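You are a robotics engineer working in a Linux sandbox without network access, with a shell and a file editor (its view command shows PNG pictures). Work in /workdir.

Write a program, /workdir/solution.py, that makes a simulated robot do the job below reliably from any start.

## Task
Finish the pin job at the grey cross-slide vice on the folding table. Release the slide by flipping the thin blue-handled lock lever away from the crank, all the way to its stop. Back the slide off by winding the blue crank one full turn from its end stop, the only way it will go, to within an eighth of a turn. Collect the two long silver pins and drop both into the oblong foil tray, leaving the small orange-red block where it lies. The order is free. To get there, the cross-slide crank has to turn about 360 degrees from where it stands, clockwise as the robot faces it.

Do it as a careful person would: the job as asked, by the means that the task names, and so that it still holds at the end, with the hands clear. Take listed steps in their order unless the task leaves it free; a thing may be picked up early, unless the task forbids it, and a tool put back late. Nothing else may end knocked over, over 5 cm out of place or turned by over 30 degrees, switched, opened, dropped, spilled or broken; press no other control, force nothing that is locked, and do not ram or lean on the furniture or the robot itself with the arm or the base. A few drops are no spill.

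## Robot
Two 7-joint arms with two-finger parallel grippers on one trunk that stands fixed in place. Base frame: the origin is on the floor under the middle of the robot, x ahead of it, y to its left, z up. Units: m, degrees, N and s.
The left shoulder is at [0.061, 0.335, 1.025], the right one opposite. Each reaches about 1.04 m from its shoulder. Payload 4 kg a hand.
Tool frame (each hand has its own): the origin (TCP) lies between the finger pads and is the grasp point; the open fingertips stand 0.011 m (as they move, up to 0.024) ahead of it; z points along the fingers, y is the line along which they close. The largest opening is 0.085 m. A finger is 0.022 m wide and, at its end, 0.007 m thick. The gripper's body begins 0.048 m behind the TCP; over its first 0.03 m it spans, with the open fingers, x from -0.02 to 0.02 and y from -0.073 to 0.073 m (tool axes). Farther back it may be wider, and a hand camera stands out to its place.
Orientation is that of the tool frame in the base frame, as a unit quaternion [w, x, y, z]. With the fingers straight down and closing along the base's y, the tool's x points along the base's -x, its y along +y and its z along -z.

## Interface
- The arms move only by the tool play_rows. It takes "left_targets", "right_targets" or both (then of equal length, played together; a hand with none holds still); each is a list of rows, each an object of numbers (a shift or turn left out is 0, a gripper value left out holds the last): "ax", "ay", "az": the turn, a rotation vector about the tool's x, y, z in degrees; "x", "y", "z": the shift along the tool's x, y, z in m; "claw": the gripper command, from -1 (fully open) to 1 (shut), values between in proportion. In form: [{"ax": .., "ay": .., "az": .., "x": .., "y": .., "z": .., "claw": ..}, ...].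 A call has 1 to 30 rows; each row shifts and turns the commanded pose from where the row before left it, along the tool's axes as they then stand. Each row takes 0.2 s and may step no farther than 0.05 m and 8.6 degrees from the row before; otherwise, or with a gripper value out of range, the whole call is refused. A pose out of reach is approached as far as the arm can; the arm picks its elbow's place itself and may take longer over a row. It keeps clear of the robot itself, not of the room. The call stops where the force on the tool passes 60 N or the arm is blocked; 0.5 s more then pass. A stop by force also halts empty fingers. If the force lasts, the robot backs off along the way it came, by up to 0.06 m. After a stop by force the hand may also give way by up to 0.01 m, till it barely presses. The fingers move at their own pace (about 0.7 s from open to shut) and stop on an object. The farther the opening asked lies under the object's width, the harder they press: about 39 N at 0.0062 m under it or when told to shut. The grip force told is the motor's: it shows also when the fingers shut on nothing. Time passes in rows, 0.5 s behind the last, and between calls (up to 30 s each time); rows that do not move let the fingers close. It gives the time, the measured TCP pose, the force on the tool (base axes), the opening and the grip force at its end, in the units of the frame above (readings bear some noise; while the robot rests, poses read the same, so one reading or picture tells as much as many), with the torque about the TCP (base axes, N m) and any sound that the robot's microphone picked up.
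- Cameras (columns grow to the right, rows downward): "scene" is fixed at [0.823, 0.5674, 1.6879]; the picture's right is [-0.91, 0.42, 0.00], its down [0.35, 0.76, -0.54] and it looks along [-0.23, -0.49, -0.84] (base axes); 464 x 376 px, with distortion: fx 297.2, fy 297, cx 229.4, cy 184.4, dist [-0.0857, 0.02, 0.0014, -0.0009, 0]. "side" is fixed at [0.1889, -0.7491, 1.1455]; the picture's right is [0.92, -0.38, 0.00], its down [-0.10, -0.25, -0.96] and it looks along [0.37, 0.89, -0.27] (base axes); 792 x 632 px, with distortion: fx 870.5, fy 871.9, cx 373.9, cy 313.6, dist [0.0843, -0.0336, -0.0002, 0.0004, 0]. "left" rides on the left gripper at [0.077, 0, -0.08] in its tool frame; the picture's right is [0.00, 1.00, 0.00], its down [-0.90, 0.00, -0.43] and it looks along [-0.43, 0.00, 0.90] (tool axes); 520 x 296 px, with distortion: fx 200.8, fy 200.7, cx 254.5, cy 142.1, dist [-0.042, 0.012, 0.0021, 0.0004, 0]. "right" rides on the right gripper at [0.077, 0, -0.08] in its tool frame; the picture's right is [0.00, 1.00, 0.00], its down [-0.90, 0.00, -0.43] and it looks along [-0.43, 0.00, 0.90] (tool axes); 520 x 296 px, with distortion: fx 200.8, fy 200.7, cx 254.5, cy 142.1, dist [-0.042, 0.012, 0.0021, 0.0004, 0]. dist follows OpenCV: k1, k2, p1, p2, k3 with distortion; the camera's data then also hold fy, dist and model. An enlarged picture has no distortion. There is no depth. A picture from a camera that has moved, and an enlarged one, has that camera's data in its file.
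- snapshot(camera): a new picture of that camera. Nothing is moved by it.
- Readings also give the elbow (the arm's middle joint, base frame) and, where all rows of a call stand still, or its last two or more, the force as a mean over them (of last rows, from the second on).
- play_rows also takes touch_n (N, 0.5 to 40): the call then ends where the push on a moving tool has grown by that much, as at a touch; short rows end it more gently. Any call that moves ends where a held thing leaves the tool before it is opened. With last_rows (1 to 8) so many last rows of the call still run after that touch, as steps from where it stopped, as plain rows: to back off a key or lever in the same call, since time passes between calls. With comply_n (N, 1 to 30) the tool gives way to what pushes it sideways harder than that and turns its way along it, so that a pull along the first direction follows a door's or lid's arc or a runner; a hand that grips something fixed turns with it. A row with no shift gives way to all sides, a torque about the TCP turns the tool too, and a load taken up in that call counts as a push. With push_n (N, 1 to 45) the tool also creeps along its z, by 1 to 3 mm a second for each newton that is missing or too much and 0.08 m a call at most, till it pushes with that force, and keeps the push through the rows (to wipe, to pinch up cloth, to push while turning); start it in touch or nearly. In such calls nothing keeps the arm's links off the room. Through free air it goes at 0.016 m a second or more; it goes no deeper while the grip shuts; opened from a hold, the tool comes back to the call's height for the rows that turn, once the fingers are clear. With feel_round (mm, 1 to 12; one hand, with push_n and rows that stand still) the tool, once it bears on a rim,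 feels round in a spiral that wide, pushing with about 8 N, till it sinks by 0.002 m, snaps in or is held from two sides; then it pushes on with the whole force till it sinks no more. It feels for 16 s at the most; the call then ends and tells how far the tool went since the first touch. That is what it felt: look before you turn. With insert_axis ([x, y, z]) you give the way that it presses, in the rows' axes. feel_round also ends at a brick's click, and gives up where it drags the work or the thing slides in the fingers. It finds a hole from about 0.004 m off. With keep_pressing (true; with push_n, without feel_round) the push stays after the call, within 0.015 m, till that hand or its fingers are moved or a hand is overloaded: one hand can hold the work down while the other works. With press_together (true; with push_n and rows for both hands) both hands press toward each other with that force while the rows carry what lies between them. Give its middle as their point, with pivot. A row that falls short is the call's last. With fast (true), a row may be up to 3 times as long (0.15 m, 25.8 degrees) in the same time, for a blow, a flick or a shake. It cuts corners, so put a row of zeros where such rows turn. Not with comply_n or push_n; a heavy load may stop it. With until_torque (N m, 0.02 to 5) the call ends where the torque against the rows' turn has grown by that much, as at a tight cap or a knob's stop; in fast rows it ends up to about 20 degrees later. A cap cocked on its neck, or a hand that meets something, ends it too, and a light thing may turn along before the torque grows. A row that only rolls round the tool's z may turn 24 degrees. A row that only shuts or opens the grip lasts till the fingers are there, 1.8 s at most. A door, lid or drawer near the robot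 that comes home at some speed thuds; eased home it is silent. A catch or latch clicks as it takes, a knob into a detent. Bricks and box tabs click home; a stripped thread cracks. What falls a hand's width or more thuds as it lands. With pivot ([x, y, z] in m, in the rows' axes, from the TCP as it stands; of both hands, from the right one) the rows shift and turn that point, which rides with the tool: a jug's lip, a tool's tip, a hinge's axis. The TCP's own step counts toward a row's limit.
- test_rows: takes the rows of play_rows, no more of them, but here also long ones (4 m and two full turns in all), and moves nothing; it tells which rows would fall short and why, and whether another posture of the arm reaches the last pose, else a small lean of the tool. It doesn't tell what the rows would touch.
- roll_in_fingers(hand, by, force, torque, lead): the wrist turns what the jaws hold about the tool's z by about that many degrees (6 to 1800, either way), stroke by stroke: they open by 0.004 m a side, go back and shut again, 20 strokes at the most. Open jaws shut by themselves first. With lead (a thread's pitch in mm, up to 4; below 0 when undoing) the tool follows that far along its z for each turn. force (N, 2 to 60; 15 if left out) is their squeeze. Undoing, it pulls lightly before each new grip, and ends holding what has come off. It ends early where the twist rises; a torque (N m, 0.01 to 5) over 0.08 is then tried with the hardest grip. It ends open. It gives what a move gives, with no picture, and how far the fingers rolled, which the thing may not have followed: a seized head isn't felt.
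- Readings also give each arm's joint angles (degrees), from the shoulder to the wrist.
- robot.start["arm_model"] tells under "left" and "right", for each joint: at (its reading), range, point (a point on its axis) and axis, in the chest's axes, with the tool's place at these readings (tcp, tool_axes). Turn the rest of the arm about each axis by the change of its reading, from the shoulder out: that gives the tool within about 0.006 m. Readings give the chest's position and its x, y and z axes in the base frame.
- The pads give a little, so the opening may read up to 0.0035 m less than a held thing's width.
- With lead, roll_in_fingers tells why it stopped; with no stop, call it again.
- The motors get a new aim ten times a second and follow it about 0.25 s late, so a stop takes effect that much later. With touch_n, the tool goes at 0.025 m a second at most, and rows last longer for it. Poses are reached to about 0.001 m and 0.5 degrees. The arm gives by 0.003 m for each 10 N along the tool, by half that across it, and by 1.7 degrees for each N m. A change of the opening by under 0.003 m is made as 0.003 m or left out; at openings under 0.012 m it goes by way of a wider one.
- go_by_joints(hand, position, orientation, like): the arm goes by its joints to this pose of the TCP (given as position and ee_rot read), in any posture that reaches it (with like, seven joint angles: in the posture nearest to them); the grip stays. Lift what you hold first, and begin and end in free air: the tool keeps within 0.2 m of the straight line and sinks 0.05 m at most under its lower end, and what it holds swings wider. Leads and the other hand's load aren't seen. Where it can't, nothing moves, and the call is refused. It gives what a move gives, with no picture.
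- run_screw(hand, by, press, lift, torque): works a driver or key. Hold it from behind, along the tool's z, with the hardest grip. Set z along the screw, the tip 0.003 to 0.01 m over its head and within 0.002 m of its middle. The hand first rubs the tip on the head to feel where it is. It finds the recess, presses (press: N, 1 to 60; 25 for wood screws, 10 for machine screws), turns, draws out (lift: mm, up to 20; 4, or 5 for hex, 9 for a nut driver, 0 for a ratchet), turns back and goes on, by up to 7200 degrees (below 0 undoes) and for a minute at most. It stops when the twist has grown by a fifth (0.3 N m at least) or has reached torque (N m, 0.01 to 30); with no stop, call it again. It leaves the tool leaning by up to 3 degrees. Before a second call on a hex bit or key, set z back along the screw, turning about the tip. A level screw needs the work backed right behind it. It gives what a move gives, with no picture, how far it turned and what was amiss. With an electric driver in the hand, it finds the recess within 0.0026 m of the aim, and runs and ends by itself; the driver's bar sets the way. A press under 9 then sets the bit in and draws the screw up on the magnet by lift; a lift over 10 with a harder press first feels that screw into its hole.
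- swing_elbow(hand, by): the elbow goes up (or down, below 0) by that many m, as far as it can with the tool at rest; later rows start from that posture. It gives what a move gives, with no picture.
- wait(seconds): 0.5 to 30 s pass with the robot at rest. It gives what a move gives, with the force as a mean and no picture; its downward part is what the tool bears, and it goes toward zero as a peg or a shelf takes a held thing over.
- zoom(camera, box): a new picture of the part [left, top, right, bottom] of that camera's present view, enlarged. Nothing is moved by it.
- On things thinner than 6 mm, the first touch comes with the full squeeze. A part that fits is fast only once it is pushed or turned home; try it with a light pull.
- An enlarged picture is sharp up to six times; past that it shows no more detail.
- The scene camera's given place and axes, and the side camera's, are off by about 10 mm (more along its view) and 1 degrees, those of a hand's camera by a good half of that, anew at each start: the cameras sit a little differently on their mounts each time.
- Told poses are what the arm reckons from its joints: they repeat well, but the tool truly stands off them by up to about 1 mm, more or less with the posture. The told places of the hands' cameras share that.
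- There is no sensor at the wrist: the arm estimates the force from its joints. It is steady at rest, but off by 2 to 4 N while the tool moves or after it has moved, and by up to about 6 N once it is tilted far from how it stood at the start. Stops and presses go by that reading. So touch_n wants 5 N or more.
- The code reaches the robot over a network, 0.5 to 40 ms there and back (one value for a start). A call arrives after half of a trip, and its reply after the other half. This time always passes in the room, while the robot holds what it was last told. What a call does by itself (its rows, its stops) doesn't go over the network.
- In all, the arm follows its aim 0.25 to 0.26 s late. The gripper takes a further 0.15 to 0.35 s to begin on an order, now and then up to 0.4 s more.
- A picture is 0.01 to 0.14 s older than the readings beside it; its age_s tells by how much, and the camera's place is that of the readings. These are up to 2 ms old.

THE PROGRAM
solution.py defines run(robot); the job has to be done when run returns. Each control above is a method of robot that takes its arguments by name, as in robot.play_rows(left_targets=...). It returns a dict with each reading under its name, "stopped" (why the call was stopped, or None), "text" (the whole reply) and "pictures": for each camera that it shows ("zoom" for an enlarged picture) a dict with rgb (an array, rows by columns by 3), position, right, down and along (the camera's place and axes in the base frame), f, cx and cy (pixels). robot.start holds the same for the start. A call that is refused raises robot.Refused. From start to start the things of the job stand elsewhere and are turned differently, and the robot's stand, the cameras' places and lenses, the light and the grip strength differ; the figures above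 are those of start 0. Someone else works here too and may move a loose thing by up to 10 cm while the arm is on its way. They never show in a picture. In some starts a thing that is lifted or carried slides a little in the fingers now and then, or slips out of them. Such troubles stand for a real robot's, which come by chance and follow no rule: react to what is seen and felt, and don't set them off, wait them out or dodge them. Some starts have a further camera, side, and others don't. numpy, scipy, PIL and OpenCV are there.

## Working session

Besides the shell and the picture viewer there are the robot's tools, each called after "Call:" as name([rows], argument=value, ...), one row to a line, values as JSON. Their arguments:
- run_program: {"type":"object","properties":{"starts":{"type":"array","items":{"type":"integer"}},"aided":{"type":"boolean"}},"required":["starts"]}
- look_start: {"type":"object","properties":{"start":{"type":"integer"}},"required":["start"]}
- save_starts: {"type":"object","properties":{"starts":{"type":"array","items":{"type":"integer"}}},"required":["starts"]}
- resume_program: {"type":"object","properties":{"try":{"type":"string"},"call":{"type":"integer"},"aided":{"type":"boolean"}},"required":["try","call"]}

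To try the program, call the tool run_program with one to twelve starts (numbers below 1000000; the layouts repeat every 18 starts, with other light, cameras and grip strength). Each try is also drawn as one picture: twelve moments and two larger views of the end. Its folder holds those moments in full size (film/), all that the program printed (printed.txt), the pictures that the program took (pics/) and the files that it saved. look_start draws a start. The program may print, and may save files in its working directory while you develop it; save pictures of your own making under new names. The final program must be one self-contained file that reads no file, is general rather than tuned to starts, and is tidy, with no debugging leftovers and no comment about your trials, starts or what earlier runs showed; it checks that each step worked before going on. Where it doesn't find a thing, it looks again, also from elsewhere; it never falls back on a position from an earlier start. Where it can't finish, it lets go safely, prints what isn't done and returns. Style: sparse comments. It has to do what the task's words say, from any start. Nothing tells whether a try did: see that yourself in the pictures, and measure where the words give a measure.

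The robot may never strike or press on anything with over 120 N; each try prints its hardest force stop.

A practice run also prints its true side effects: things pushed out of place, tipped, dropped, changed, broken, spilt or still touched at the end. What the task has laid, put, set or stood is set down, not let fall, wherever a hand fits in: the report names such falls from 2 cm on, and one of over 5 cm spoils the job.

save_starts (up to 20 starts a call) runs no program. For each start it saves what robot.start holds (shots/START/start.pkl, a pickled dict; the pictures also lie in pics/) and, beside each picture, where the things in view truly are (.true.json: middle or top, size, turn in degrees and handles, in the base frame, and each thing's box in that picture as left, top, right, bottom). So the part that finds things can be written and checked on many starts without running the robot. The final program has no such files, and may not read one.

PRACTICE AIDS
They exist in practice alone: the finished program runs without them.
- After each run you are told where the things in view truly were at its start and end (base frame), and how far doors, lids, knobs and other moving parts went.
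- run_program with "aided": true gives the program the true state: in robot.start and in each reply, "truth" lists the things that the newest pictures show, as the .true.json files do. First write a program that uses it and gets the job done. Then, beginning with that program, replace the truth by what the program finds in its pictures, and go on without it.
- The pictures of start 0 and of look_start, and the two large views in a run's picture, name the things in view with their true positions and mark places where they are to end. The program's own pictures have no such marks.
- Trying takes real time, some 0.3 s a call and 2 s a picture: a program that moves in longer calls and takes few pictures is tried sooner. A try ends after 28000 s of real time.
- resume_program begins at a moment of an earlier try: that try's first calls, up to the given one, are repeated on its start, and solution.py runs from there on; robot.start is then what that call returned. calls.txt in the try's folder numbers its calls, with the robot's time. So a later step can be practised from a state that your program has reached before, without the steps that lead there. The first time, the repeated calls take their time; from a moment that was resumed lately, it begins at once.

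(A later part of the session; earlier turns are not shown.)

Call:
run_program(starts=[102,103,104,105,106,107,201,309,418,525,640,777])

```text
start 102: the program ran to its end; ended at 201 s after 136 calls; force stops 0; side effects: none; picture: runs/018_start102/film.png
truly, at the start (base frame, m): cross-slide lock lever middle [0.552, -0.149, 0.8], turned to 50.0 degrees (shut 0.0, open 50.0); cross-slide crank middle [0.48, -0.263, 0.82], turned to 0.0 degrees (shut 0.0, open 2160.0); pedal pivot pin middle [0.59, 0.099, 0.755], turned 180.0 degrees; foil pan middle [0.698, 0.272, 0.77], turned -174.0 degrees; pedal pivot pin middle [0.75, 0.096, 0.755], turned 180.0 degrees
truly, at the end (base frame, m): cross-slide lock lever middle [0.548, -0.065, 0.8], turned to -0.0 degrees (shut 0.0, open 50.0); cross-slide crank middle [0.48, -0.263, 0.82], turned to 359.2 degrees (shut 0.0, open 2160.0); pedal pivot pin middle [0.715, 0.3, 0.759], turned -75.0 degrees; foil pan middle [0.698, 0.272, 0.77], turned -174.0 degrees; pedal pivot pin middle [0.645, 0.27, 0.759], turned -156.0 degrees
truly, parts that move: cross-slide lock lever turns from 0 (shut) to 50 (open) degrees: 50 at the start, -0 to 50 on the way, -0 at the end; cross-slide crank turns from 0 (shut) to 2160 (open) degrees: 0 at the start, 0 to 359.2 on the way, 359.2 at the end; vice slide slides from 0 (shut) to 30 (open) mm: 0 at the start, 0 to 5 on the way, 5 at the end
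Done: lever at its stop, crank turned by 357 degrees, both pins in the tray.

start 103: the program ran to its end; ended at 203 s after 136 calls; force stops 0; side effects: none; picture: runs/018_start103/film.png
truly, at the start (base frame, m): cross-slide lock lever middle [0.552, -0.149, 0.8], turned to 50.0 degrees (shut 0.0, open 50.0); cross-slide crank middle [0.48, -0.263, 0.82], turned to 0.0 degrees (shut 0.0, open 2160.0); pedal pivot pin middle [0.59, 0.099, 0.755], turned 180.0 degrees; foil pan middle [0.791, 0.256, 0.77], turned -175.0 degrees; pedal pivot pin middle [0.75, 0.096, 0.755], turned 180.0 degrees
truly, at the end (base frame, m): cross-slide lock lever middle [0.548, -0.065, 0.8], turned to -0.0 degrees (shut 0.0, open 50.0); cross-slide crank middle [0.48, -0.263, 0.821], turned to 357.4 degrees (shut 0.0, open 2160.0); pedal pivot pin middle [0.734, 0.255, 0.759], turned -155.0 degrees; foil pan middle [0.791, 0.256, 0.77], turned -175.0 degrees; pedal pivot pin middle [0.784, 0.286, 0.759], turned -95.0 degrees
truly, parts that move: cross-slide lock lever turns from 0 (shut) to 50 (open) degrees: 50 at the start, -0 to 50 on the way, -0 at the end; cross-slide crank turns from 0 (shut) to 2160 (open) degrees: 0 at the start, 0 to 357.4 on the way, 357.4 at the end; vice slide slides from 0 (shut) to 30 (open) mm: 0 at the start, 0 to 5 on the way, 5 at the end
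Done: lever at its stop, crank turned by 357 degrees, both pins in the tray.

start 104: the program ran to its end; ended at 206 s after 136 calls; force stops 0; side effects: none; picture: runs/018_start104/film.png
truly, at the start (base frame, m): cross-slide lock lever middle [0.552, -0.099, 0.8], turned to 50.0 degrees (shut 0.0, open 50.0); cross-slide crank middle [0.48, -0.213, 0.82], turned to 0.0 degrees (shut 0.0, open 2160.0); pedal pivot pin middle [0.59, 0.149, 0.755], turned 180.0 degrees; foil pan middle [0.76, 0.34, 0.77], turned 92.0 degrees; pedal pivot pin middle [0.75, 0.146, 0.755], turned 180.0 degrees; vice slide middle [0.741, -0.183, 0.827], slid to 0.0 (shut 0.0, open 0.03)
truly, at the end (base frame, m): cross-slide lock lever middle [0.548, -0.015, 0.8], turned to -0.0 degrees (shut 0.0, open 50.0); cross-slide crank middle [0.48, -0.213, 0.821], turned to 358.4 degrees (shut 0.0, open 2160.0); pedal pivot pin middle [0.747, 0.387, 0.759], turned -56.0 degrees; foil pan middle [0.76, 0.34, 0.77], turned 92.0 degrees; pedal pivot pin middle [0.787, 0.34, 0.759], turned -175.0 degrees
truly, parts that move: cross-slide lock lever turns from 0 (shut) to 50 (open) degrees: 50 at the start, -0 to 50 on the way, -0 at the end; cross-slide crank turns from 0 (shut) to 2160 (open) degrees: 0 at the start, 0 to 358.4 on the way, 358.4 at the end; vice slide slides from 0 (shut) to 30 (open) mm: 0 at the start, 0 to 5 on the way, 5 at the end
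Done: lever at its stop, crank turned by 358 degrees, both pins in the tray.

start 105: the program ran to its end; ended at 206 s after 136 calls; force stops 0; side effects: none; picture: runs/018_start105/film.png
truly, at the start (base frame, m): cross-slide lock lever middle [0.552, -0.149, 0.8], turned to 50.0 degrees (shut 0.0, open 50.0); cross-slide crank middle [0.48, -0.263, 0.82], turned to 0.0 degrees (shut 0.0, open 2160.0); pedal pivot pin middle [0.59, 0.099, 0.755], turned 180.0 degrees; foil pan middle [0.77, 0.28, 0.77], turned 21.0 degrees; pedal pivot pin middle [0.75, 0.096, 0.755], turned 180.0 degrees; vice slide middle [0.741, -0.233, 0.827], slid to 0.0 (shut 0.0, open 0.03)
truly, at the end (base frame, m): cross-slide lock lever middle [0.548, -0.065, 0.8], turned to -0.0 degrees (shut 0.0, open 50.0); cross-slide crank middle [0.48, -0.263, 0.824], turned to 353.1 degrees (shut 0.0, open 2160.0); pedal pivot pin middle [0.756, 0.242, 0.759], turned -65.0 degrees; foil pan middle [0.77, 0.28, 0.77], turned 21.0 degrees; pedal pivot pin middle [0.818, 0.308, 0.759], turned -176.0 degrees
truly, parts that move: cross-slide lock lever turns from 0 (shut) to 50 (open) degrees: 50 at the start, -0 to 50 on the way, -0 at the end; cross-slide crank turns from 0 (shut) to 2160 (open) degrees: 0 at the start, 0 to 353.1 on the way, 353.1 at the end; vice slide slides from 0 (shut) to 30 (open) mm: 0 at the start, 0 to 4.9 on the way, 4.9 at the end
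Done: lever at its stop, crank turned by 353 degrees, both pins in the tray.

start 106: the program ran to its end; ended at 209 s after 136 calls; force stops 0; side effects: none; picture: runs/018_start106/film.png
truly, at the start (base frame, m): cross-slide lock lever middle [0.552, -0.149, 0.8], turned to 50.0 degrees (shut 0.0, open 50.0); cross-slide crank middle [0.48, -0.263, 0.82], turned to 0.0 degrees (shut 0.0, open 2160.0); pedal pivot pin middle [0.59, 0.099, 0.755], turned 180.0 degrees; foil pan middle [0.788, 0.301, 0.77], turned 10.0 degrees; pedal pivot pin middle [0.75, 0.096, 0.755], turned 180.0 degrees
truly, at the end (base frame, m): cross-slide lock lever middle [0.548, -0.065, 0.8], turned to -0.0 degrees (shut 0.0, open 50.0); cross-slide crank middle [0.48, -0.263, 0.822], turned to 355.6 degrees (shut 0.0, open 2160.0); pedal pivot pin middle [0.831, 0.311, 0.759], turned 175.0 degrees; foil pan middle [0.788, 0.301, 0.77], turned 10.0 degrees; pedal pivot pin middle [0.759, 0.261, 0.759], turned -76.0 degrees
truly, parts that move: cross-slide lock lever turns from 0 (shut) to 50 (open) degrees: 50 at the start, -0 to 50 on the way, -0 at the end; cross-slide crank turns from 0 (shut) to 2160 (open) degrees: 0 at the start, 0 to 355.6 on the way, 355.6 at the end; vice slide slides from 0 (shut) to 30 (open) mm: 0 at the start, 0 to 4.9 on the way, 4.9 at the end
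Done: lever at its stop, crank turned by 355 degrees, both pins in the tray.

start 107: the program ran to its end; ended at 200 s after 136 calls; force stops 0; side effects: none; picture: runs/018_start107/film.png
truly, at the start (base frame, m): cross-slide lock lever middle [0.552, -0.149, 0.8], turned to 50.0 degrees (shut 0.0, open 50.0); cross-slide crank middle [0.48, -0.263, 0.82], turned to 0.0 degrees (shut 0.0, open 2160.0); pedal pivot pin middle [0.59, 0.099, 0.755], turned 180.0 degrees; foil pan middle [0.657, 0.286, 0.77], turned -3.0 degrees; pedal pivot pin middle [0.75, 0.096, 0.755], turned 180.0 degrees
truly, at the end (base frame, m): cross-slide lock lever middle [0.548, -0.065, 0.8], turned to -0.0 degrees (shut 0.0, open 50.0); cross-slide crank middle [0.48, -0.263, 0.821], turned to 357.8 degrees (shut 0.0, open 2160.0); pedal pivot pin middle [0.71, 0.291, 0.759], turned -165.0 degrees; foil pan middle [0.657, 0.286, 0.77], turned -3.0 degrees; pedal pivot pin middle [0.628, 0.253, 0.759], turned -85.0 degrees; steel offcut middle [0.633, 0.308, 0.756], turned 6.0 degrees
truly, parts that move: cross-slide lock lever turns from 0 (shut) to 50 (open) degrees: 50 at the start, -0 to 50 on the way, -0 at the end; cross-slide crank turns from 0 (shut) to 2160 (open) degrees: 0 at the start, 0 to 357.8 on the way, 357.8 at the end; vice slide slides from 0 (shut) to 30 (open) mm: 0 at the start, 0 to 5 on the way, 5 at the end
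Done: lever at its stop, crank turned by 356 degrees, both pins in the tray.

start 201: the program ran to its end; ended at 233 s after 158 calls; force stops 0; side effects: none; picture: runs/018_start201/film.png
truly, at the start (base frame, m): cross-slide lock lever middle [0.602, -0.199, 0.8], turned to 50.0 degrees (shut 0.0, open 50.0); cross-slide crank middle [0.53, -0.313, 0.82], turned to 0.0 degrees (shut 0.0, open 2160.0); pedal pivot pin middle [0.64, 0.049, 0.755], turned 180.0 degrees; foil pan middle [0.865, 0.215, 0.77], turned -1.0 degrees; pedal pivot pin middle [0.8, 0.046, 0.755], turned 180.0 degrees; vice slide middle [0.791, -0.283, 0.827], slid to 0.0 (shut 0.0, open 0.03)
truly, at the end (base frame, m): cross-slide lock lever middle [0.598, -0.115, 0.8], turned to -0.0 degrees (shut 0.0, open 50.0); cross-slide crank middle [0.53, -0.313, 0.821], turned to 358.8 degrees (shut 0.0, open 2160.0); pedal pivot pin middle [0.92, 0.219, 0.759], turned -167.0 degrees; foil pan middle [0.865, 0.215, 0.77], turned -1.0 degrees; pedal pivot pin middle [0.838, 0.18, 0.759], turned -95.0 degrees
truly, parts that move: cross-slide lock lever turns from 0 (shut) to 50 (open) degrees: 50 at the start, -0 to 50 on the way, -0 at the end; cross-slide crank turns from 0 (shut) to 2160 (open) degrees: 0 at the start, 0 to 358.8 on the way, 358.8 at the end; vice slide slides from 0 (shut) to 30 (open) mm: 0 at the start, 0 to 5 on the way, 5 at the end
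Done: lever at its stop, crank turned by 354 degrees, both pins in the tray.

start 309: the program ran to its end; ended at 208 s after 136 calls; force stops 0; side effects: none; picture: runs/018_start309/film.png
truly, at the start (base frame, m): cross-slide lock lever middle [0.602, -0.199, 0.8], turned to 50.0 degrees (shut 0.0, open 50.0); cross-slide crank middle [0.53, -0.313, 0.82], turned to 0.0 degrees (shut 0.0, open 2160.0); pedal pivot pin middle [0.64, 0.049, 0.755], turned 180.0 degrees; foil pan middle [0.865, 0.215, 0.77], turned -1.0 degrees; pedal pivot pin middle [0.8, 0.046, 0.755], turned 180.0 degrees; vice slide middle [0.791, -0.283, 0.827], slid to 0.0 (shut 0.0, open 0.03)
truly, at the end (base frame, m): cross-slide lock lever middle [0.598, -0.115, 0.8], turned to -0.0 degrees (shut 0.0, open 50.0); cross-slide crank middle [0.53, -0.313, 0.822], turned to 355.6 degrees (shut 0.0, open 2160.0); pedal pivot pin middle [0.936, 0.217, 0.759], turned 175.0 degrees; foil pan middle [0.865, 0.215, 0.77], turned -1.0 degrees; pedal pivot pin middle [0.857, 0.18, 0.759], turned -84.0 degrees
truly, parts that move: cross-slide lock lever turns from 0 (shut) to 50 (open) degrees: 50 at the start, -0 to 50 on the way, -0 at the end; cross-slide crank turns from 0 (shut) to 2160 (open) degrees: 0 at the start, 0 to 355.6 on the way, 355.6 at the end; vice slide slides from 0 (shut) to 30 (open) mm: 0 at the start, 0 to 4.9 on the way, 4.9 at the end
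Done: lever at its stop, crank turned by 356 degrees, both pins in the tray.

start 418: the program ran to its end; ended at 205 s after 136 calls; force stops 0; side effects: none; picture: runs/018_start418/film.png
truly, at the start (base frame, m): cross-slide lock lever middle [0.602, -0.149, 0.8], turned to 50.0 degrees (shut 0.0, open 50.0); cross-slide crank middle [0.53, -0.263, 0.82], turned to 0.0 degrees (shut 0.0, open 2160.0); pedal pivot pin middle [0.64, 0.099, 0.755], turned 180.0 degrees; foil pan middle [0.843, 0.29, 0.77], turned -32.0 degrees; pedal pivot pin middle [0.8, 0.096, 0.755], turned 180.0 degrees; vice slide middle [0.791, -0.233, 0.827], slid to 0.0 (shut 0.0, open 0.03)
truly, at the end (base frame, m): cross-slide lock lever middle [0.598, -0.065, 0.8], turned to -0.0 degrees (shut 0.0, open 50.0); cross-slide crank middle [0.53, -0.263, 0.822], turned to 356.2 degrees (shut 0.0, open 2160.0); pedal pivot pin middle [0.82, 0.271, 0.759], turned -125.0 degrees; foil pan middle [0.843, 0.29, 0.77], turned -32.0 degrees; pedal pivot pin middle [0.89, 0.266, 0.759], turned 177.0 degrees
truly, parts that move: cross-slide lock lever turns from 0 (shut) to 50 (open) degrees: 50 at the start, -0 to 50 on the way, -0 at the end; cross-slide crank turns from 0 (shut) to 2160 (open) degrees: 0 at the start, 0 to 356.2 on the way, 356.2 at the end; vice slide slides from 0 (shut) to 30 (open) mm: 0 at the start, 0 to 4.9 on the way, 4.9 at the end
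Done: lever at its stop, crank turned by 356 degrees, both pins in the tray.

start 525: the program ran to its end; ended at 201 s after 136 calls; force stops 0; side effects: none; picture: runs/018_start525/film.png
truly, at the start (base frame, m): cross-slide lock lever middle [0.602, -0.199, 0.8], turned to 50.0 degrees (shut 0.0, open 50.0); cross-slide crank middle [0.53, -0.313, 0.82], turned to 0.0 degrees (shut 0.0, open 2160.0); pedal pivot pin middle [0.64, 0.049, 0.755], turned 180.0 degrees; foil pan middle [0.865, 0.215, 0.77], turned -1.0 degrees; pedal pivot pin middle [0.8, 0.046, 0.755], turned 180.0 degrees
truly, at the end (base frame, m): cross-slide lock lever middle [0.598, -0.115, 0.8], turned to -0.0 degrees (shut 0.0, open 50.0); cross-slide crank middle [0.53, -0.313, 0.821], turned to 358.5 degrees (shut 0.0, open 2160.0); pedal pivot pin middle [0.933, 0.219, 0.759], turned 169.0 degrees; foil pan middle [0.866, 0.215, 0.77], turned -1.0 degrees; pedal pivot pin middle [0.85, 0.176, 0.759], turned -74.0 degrees
truly, parts that move: cross-slide lock lever turns from 0 (shut) to 50 (open) degrees: 50 at the start, -0 to 50 on the way, -0 at the end; cross-slide crank turns from 0 (shut) to 2160 (open) degrees: 0 at the start, 0 to 358.5 on the way, 358.5 at the end; vice slide slides from 0 (shut) to 30 (open) mm: 0 at the start, 0 to 5 on the way, 5 at the end
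Done: lever at its stop, crank turned by 356 degrees, both pins in the tray.

start 640: the program ran to its end; ended at 208 s after 136 calls; force stops 0; side effects: none; picture: runs/018_start640/film.png
truly, at the start (base frame, m): cross-slide lock lever middle [0.552, -0.149, 0.8], turned to 50.0 degrees (shut 0.0, open 50.0); cross-slide crank middle [0.48, -0.263, 0.82], turned to 0.0 degrees (shut 0.0, open 2160.0); pedal pivot pin middle [0.59, 0.099, 0.755], turned 180.0 degrees; foil pan middle [0.639, 0.256, 0.77], turned -179.0 degrees; pedal pivot pin middle [0.75, 0.096, 0.755], turned 180.0 degrees
truly, at the end (base frame, m): cross-slide lock lever middle [0.548, -0.065, 0.8], turned to -0.0 degrees (shut 0.0, open 50.0); cross-slide crank middle [0.48, -0.262, 0.822], turned to 356.5 degrees (shut 0.0, open 2160.0); pedal pivot pin middle [0.64, 0.283, 0.759], turned -85.0 degrees; foil pan middle [0.639, 0.256, 0.77], turned -179.0 degrees; pedal pivot pin middle [0.584, 0.261, 0.759], turned -155.0 degrees
truly, parts that move: cross-slide lock lever turns from 0 (shut) to 50 (open) degrees: 50 at the start, -0 to 50 on the way, -0 at the end; cross-slide crank turns from 0 (shut) to 2160 (open) degrees: 0 at the start, 0 to 356.5 on the way, 356.5 at the end; vice slide slides from 0 (shut) to 30 (open) mm: 0 at the start, 0 to 5 on the way, 5 at the end
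Done: lever at its stop, crank turned by 356 degrees, both pins in the tray.

start 777: the program ran to its end; ended at 205 s after 136 calls; force stops 0; side effects: none; picture: runs/018_start777/film.png
truly, at the start (base frame, m): cross-slide lock lever middle [0.602, -0.199, 0.8], turned to 50.0 degrees (shut 0.0, open 50.0); cross-slide crank middle [0.53, -0.313, 0.82], turned to 0.0 degrees (shut 0.0, open 2160.0); pedal pivot pin middle [0.64, 0.049, 0.755], turned 180.0 degrees; foil pan middle [0.865, 0.215, 0.77], turned -1.0 degrees; pedal pivot pin middle [0.8, 0.046, 0.755], turned 180.0 degrees
truly, at the end (base frame, m): cross-slide lock lever middle [0.598, -0.115, 0.8], turned to -0.0 degrees (shut 0.0, open 50.0); cross-slide crank middle [0.53, -0.312, 0.823], turned to 354.9 degrees (shut 0.0, open 2160.0); pedal pivot pin middle [0.926, 0.224, 0.759], turned 177.0 degrees; foil pan middle [0.865, 0.215, 0.77], turned -1.0 degrees; pedal pivot pin middle [0.841, 0.176, 0.759], turned -73.0 degrees
truly, parts that move: cross-slide lock lever turns from 0 (shut) to 50 (open) degrees: 50 at the start, -0 to 50 on the way, -0 at the end; cross-slide crank turns from 0 (shut) to 2160 (open) degrees: 0 at the start, 0 to 354.9 on the way, 354.9 at the end; vice slide slides from 0 (shut) to 30 (open) mm: 0 at the start, 0 to 4.9 on the way, 4.9 at the end
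Done: lever at its stop, crank turned by 353 degrees, both pins in the tray.
```

```bash
cd /workdir && cmp main.py solution.py && echo same; ls runs/018_start201 runs/018_start201/pics | head -30; grep -n -i "left the tool\|stopped" runs/018_start201/calls.txt | cut -c1-160 | head; sed -n '70,112p' runs/018_start201/calls.txt | tr '\n' ';' | cut -c1-1400; cat runs/018_start201/printed.txt
```

```text
same
runs/018_start201:
calls.txt
film
film.png
pics
printed.txt
solution.py

runs/018_start201/pics:
000_left.json
000_left.png
000_right.json
000_right.png
000_scene.json
000_scene.png
000_side.json
000_side.png
006_right.json
006_right.png
010_right.json
010_right.png
013_right.json
013_right.png
028_right.json
028_right.png
032_right.json
032_right.png
048_right.json
048_right.png
052_right.json
70 110.2 s play_rows;71 111.2 s wait;72 111.2 s snapshot;73 111.2 s zoom;74 116.8 s play_rows;75 117.8 s wait;76 117.8 s snapshot;77 117.8 s zoom;78 119.9 s play_rows;79 121.4 s play_rows;80 123.8 s play_rows;81 126.2 s play_rows;82 126.9 s play_rows;83 128.2 s play_rows;84 128.9 s play_rows;85 130.0 s play_rows;86 131.2 s play_rows;87 132.9 s play_rows;88 135.8 s play_rows;89 136.8 s wait;90 136.8 s snapshot;91 137.5 s zoom;92 139.0 s play_rows;93 140.0 s wait;94 140.0 s snapshot;95 140.1 s zoom;96 144.6 s play_rows;97 145.6 s wait;98 145.6 s snapshot;99 145.6 s zoom;100 147.6 s play_rows;101 148.9 s play_rows;102 151.4 s play_rows;103 153.9 s play_rows;104 154.7 s play_rows;105 156.0 s play_rows;106 156.7 s play_rows;107 158.5 s play_rows;108 160.0 s play_rows;109 163.8 s play_rows;110 164.8 s wait;111 164.9 s snapshot;112 166.2 s play_rows;
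Done: lever at its stop, crank turned by 354 degrees, both pins in the tray.
```

View /workdir/runs/018_start201/film.png

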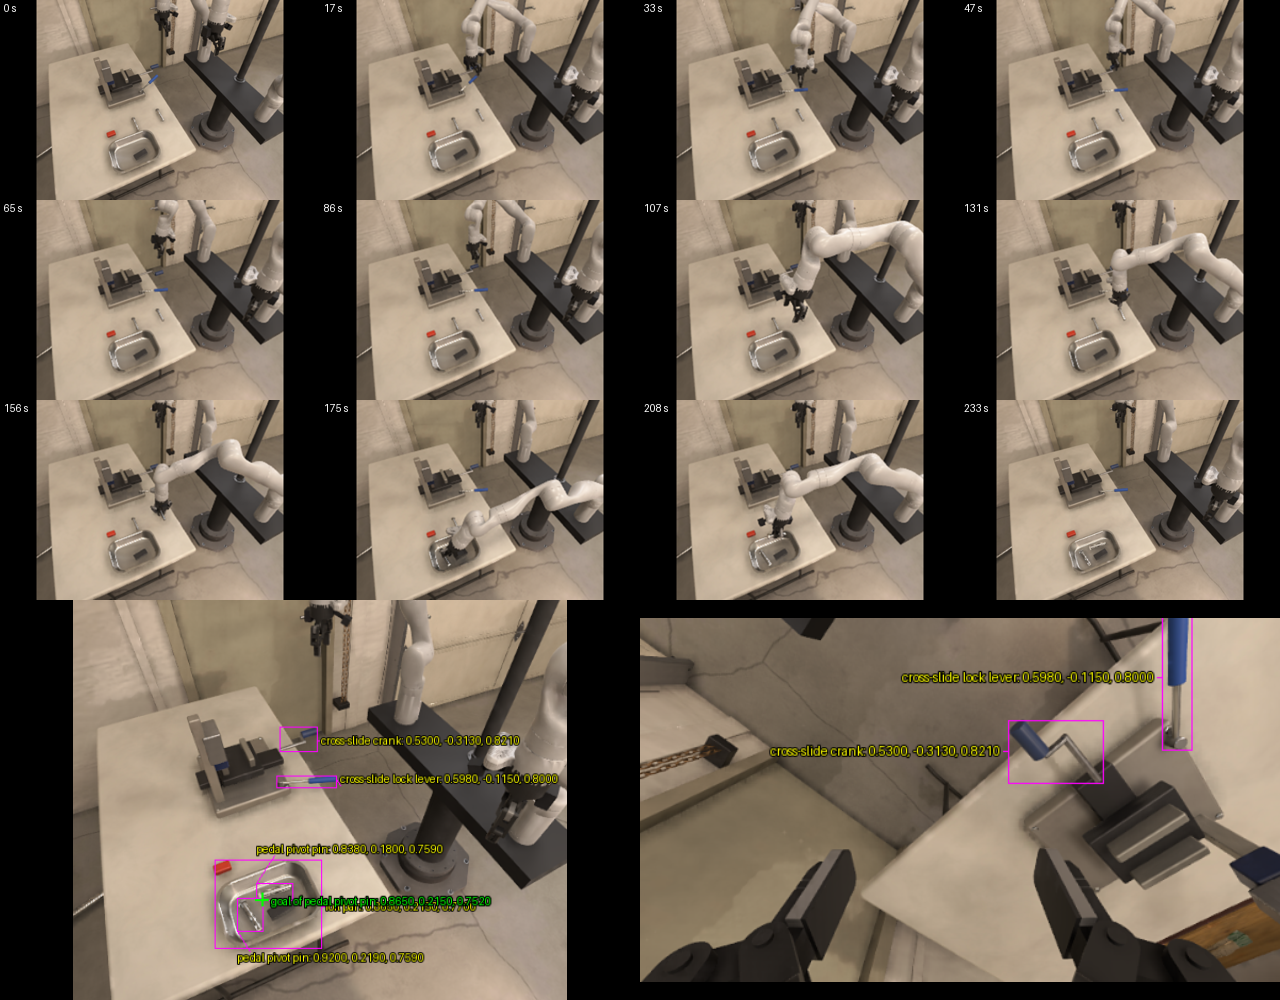

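```bash
cd /workdir && cmp solution.py main.py && echo same && wc -l solution.py && grep -n "open(\|truth\|imwrite\|pickle\|np.load\|imread" solution.py; ls -la --time-style=full-iso solution.py; ls -d --time-style=full-iso -l runs/018_*; for d in runs/018_*; do echo "== $d"; cat $d/printed.txt | head -20; done; ls runs/018_start201 runs/018_start201/pics; sed -n 70,110p runs/018_start201/calls.txt | cut -c1-220
```

```text
same
771 solution.py
-rw-r--r-- 1 agent agent 34902 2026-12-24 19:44:32.365839566 +0000 solution.py
drwxr-xr-x 4 agent agent 4096 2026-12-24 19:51:58.375967221 +0000 runs/018_start102
drwxr-xr-x 4 agent agent 4096 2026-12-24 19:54:06.491961467 +0000 runs/018_start103
drwxr-xr-x 4 agent agent 4096 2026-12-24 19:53:13.347963854 +0000 runs/018_start104
drwxr-xr-x 4 agent agent 4096 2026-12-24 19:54:12.931961178 +0000 runs/018_start105
drwxr-xr-x 4 agent agent 4096 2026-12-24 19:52:01.603967076 +0000 runs/018_start106
drwxr-xr-x 4 agent agent 4096 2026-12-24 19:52:53.887964728 +0000 runs/018_start107
drwxr-xr-x 4 agent agent 4096 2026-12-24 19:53:00.271964441 +0000 runs/018_start201
drwxr-xr-x 4 agent agent 4096 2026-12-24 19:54:09.419961336 +0000 runs/018_start309
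drwxr-xr-x 4 agent agent 4096 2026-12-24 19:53:11.039963958 +0000 runs/018_start418
drwxr-xr-x 4 agent agent 4096 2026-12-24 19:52:12.471966588 +0000 runs/018_start525
drwxr-xr-x 4 agent agent 4096 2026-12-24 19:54:09.099961350 +0000 runs/018_start640
drwxr-xr-x 4 agent agent 4096 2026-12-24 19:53:05.883964189 +0000 runs/018_start777
== runs/018_start102
Done: lever at its stop, crank turned by 357 degrees, both pins in the tray.
== runs/018_start103
Done: lever at its stop, crank turned by 357 degrees, both pins in the tray.
== runs/018_start104
Done: lever at its stop, crank turned by 358 degrees, both pins in the tray.
== runs/018_start105
Done: lever at its stop, crank turned by 353 degrees, both pins in the tray.
== runs/018_start106
Done: lever at its stop, crank turned by 355 degrees, both pins in the tray.
== runs/018_start107
Done: lever at its stop, crank turned by 356 degrees, both pins in the tray.
== runs/018_start201
Done: lever at its stop, crank turned by 354 degrees, both pins in the tray.
== runs/018_start309
Done: lever at its stop, crank turned by 356 degrees, both pins in the tray.
== runs/018_start418
Done: lever at its stop, crank turned by 356 degrees, both pins in the tray.
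== runs/018_start525
Done: lever at its stop, crank turned by 356 degrees, both pins in the tray.
== runs/018_start640
Done: lever at its stop, crank turned by 356 degrees, both pins in the tray.
== runs/018_start777
Done: lever at its stop, crank turned by 353 degrees, both pins in the tray.
runs/018_start201:
calls.txt
film
film.png
pics
printed.txt
solution.py

runs/018_start201/pics:
000_left.json
000_left.png
000_right.json
000_right.png
000_scene.json
000_scene.png
000_side.json
000_side.png
006_right.json
006_right.png
010_right.json
010_right.png
013_right.json
013_right.png
028_right.json
028_right.png
032_right.json
032_right.png
048_right.json
048_right.png
052_right.json
052_right.png
068_right.json
068_right.png
072_right.json
072_right.png
078_left.json
078_left.png
081_left.json
081_left.png
085_left.json
085_left.png
086_zoom.json
086_zoom.png
089_left.json
089_left.png
090_zoom.json
090_zoom.png
094_left.json
094_left.png
095_zoom.json
095_zoom.png
110_left.json
110_left.png
111_zoom.json
111_zoom.png
115_left.json
115_left.png
116_zoom.json
116_zoom.png
119_left.json
119_left.png
120_zoom.json
120_zoom.png
135_left.json
135_left.png
146_left.json
146_left.png
147_zoom.json
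147_zoom.png
151_left.json
151_left.png
152_zoom.json
152_zoom.png
155_left.json
155_left.png
156_zoom.json
156_zoom.png
170_left.json
170_left.png
181_left.json
181_left.png
182_zoom.json
182_zoom.png
185_left.json
185_left.png
186_zoom.json
186_zoom.png
70 110.2 s play_rows
71 111.2 s wait
72 111.2 s snapshot
73 111.2 s zoom
74 116.8 s play_rows
75 117.8 s wait
76 117.8 s snapshot
77 117.8 s zoom
78 119.9 s play_rows
79 121.4 s play_rows
80 123.8 s play_rows
81 126.2 s play_rows
82 126.9 s play_rows
83 128.2 s play_rows
84 128.9 s play_rows
85 130.0 s play_rows
86 131.2 s play_rows
87 132.9 s play_rows
88 135.8 s play_rows
89 136.8 s wait
90 136.8 s snapshot
91 137.5 s zoom
92 139.0 s play_rows
93 140.0 s wait
94 140.0 s snapshot
95 140.1 s zoom
96 144.6 s play_rows
97 145.6 s wait
98 145.6 s snapshot
99 145.6 s zoom
100 147.6 s play_rows
101 148.9 s play_rows
102 151.4 s play_rows
103 153.9 s play_rows
104 154.7 s play_rows
105 156.0 s play_rows
106 156.7 s play_rows
107 158.5 s play_rows
108 160.0 s play_rows
109 163.8 s play_rows
110 164.8 s wait
```

```bash
cd /workdir && for d in runs/018_*; do cmp $d/solution.py solution.py && echo -n "ok "; wc -l < $d/calls.txt; done; python3 -c "
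from PIL import Image, ImageDraw
n=['094_left','095_zoom','110_left','115_left','116_zoom','119_left']
W,H=620,400
im=Image.new('RGB',(W*3,H*2),'white')
for i,k in enumerate(n):
    a=Image.open('runs/018_start201/pics/'+k+'.png').convert('RGB'); a.thumbnail((W,H)); 
    im.paste(a,((i%3)*W,(i//3)*H)); ImageDraw.Draw(im).text(((i%3)*W+5,(i//3)*H+5),k,fill='red')
im.save('/tmp/s201.png')
"; grep -n "def .*pin\|def pick\|def grasp\|def lift\|def carry\|def collect\|def take" solution.py
```

```text
ok 136
ok 136
ok 136
ok 136
ok 136
ok 136
ok 158
ok 136
ok 136
ok 136
ok 136
ok 136
257:def find_pins(view, near, reach, clearance):
286:    def centred(pin):
339:def plan_grasp(pin, room):
389:    def holds_pin(self):
607:    def pins_in(self, view, near, reach):
618:    def misses_at(self, pin):
621:    def loose_pin(self):
630:    def close_look(self, pin):
656:    def drag(self, pin, yaw):
669:    def pick(self, grasp):
717:    def fetch(self, pin):
731:    def collect(self):
```

View /tmp/s201.png

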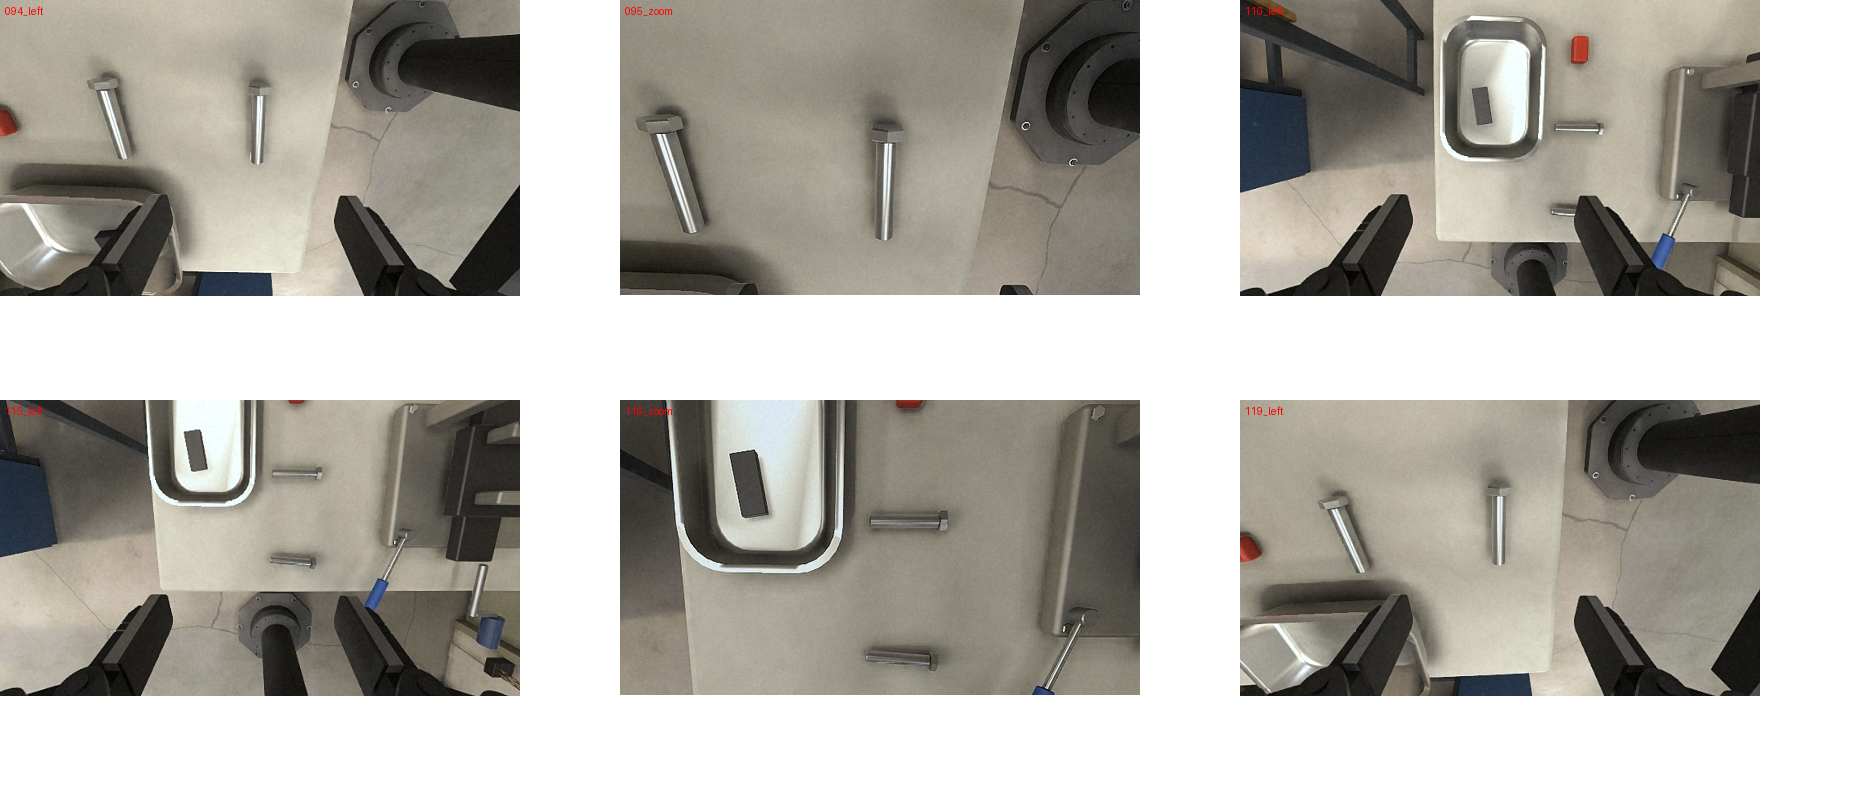

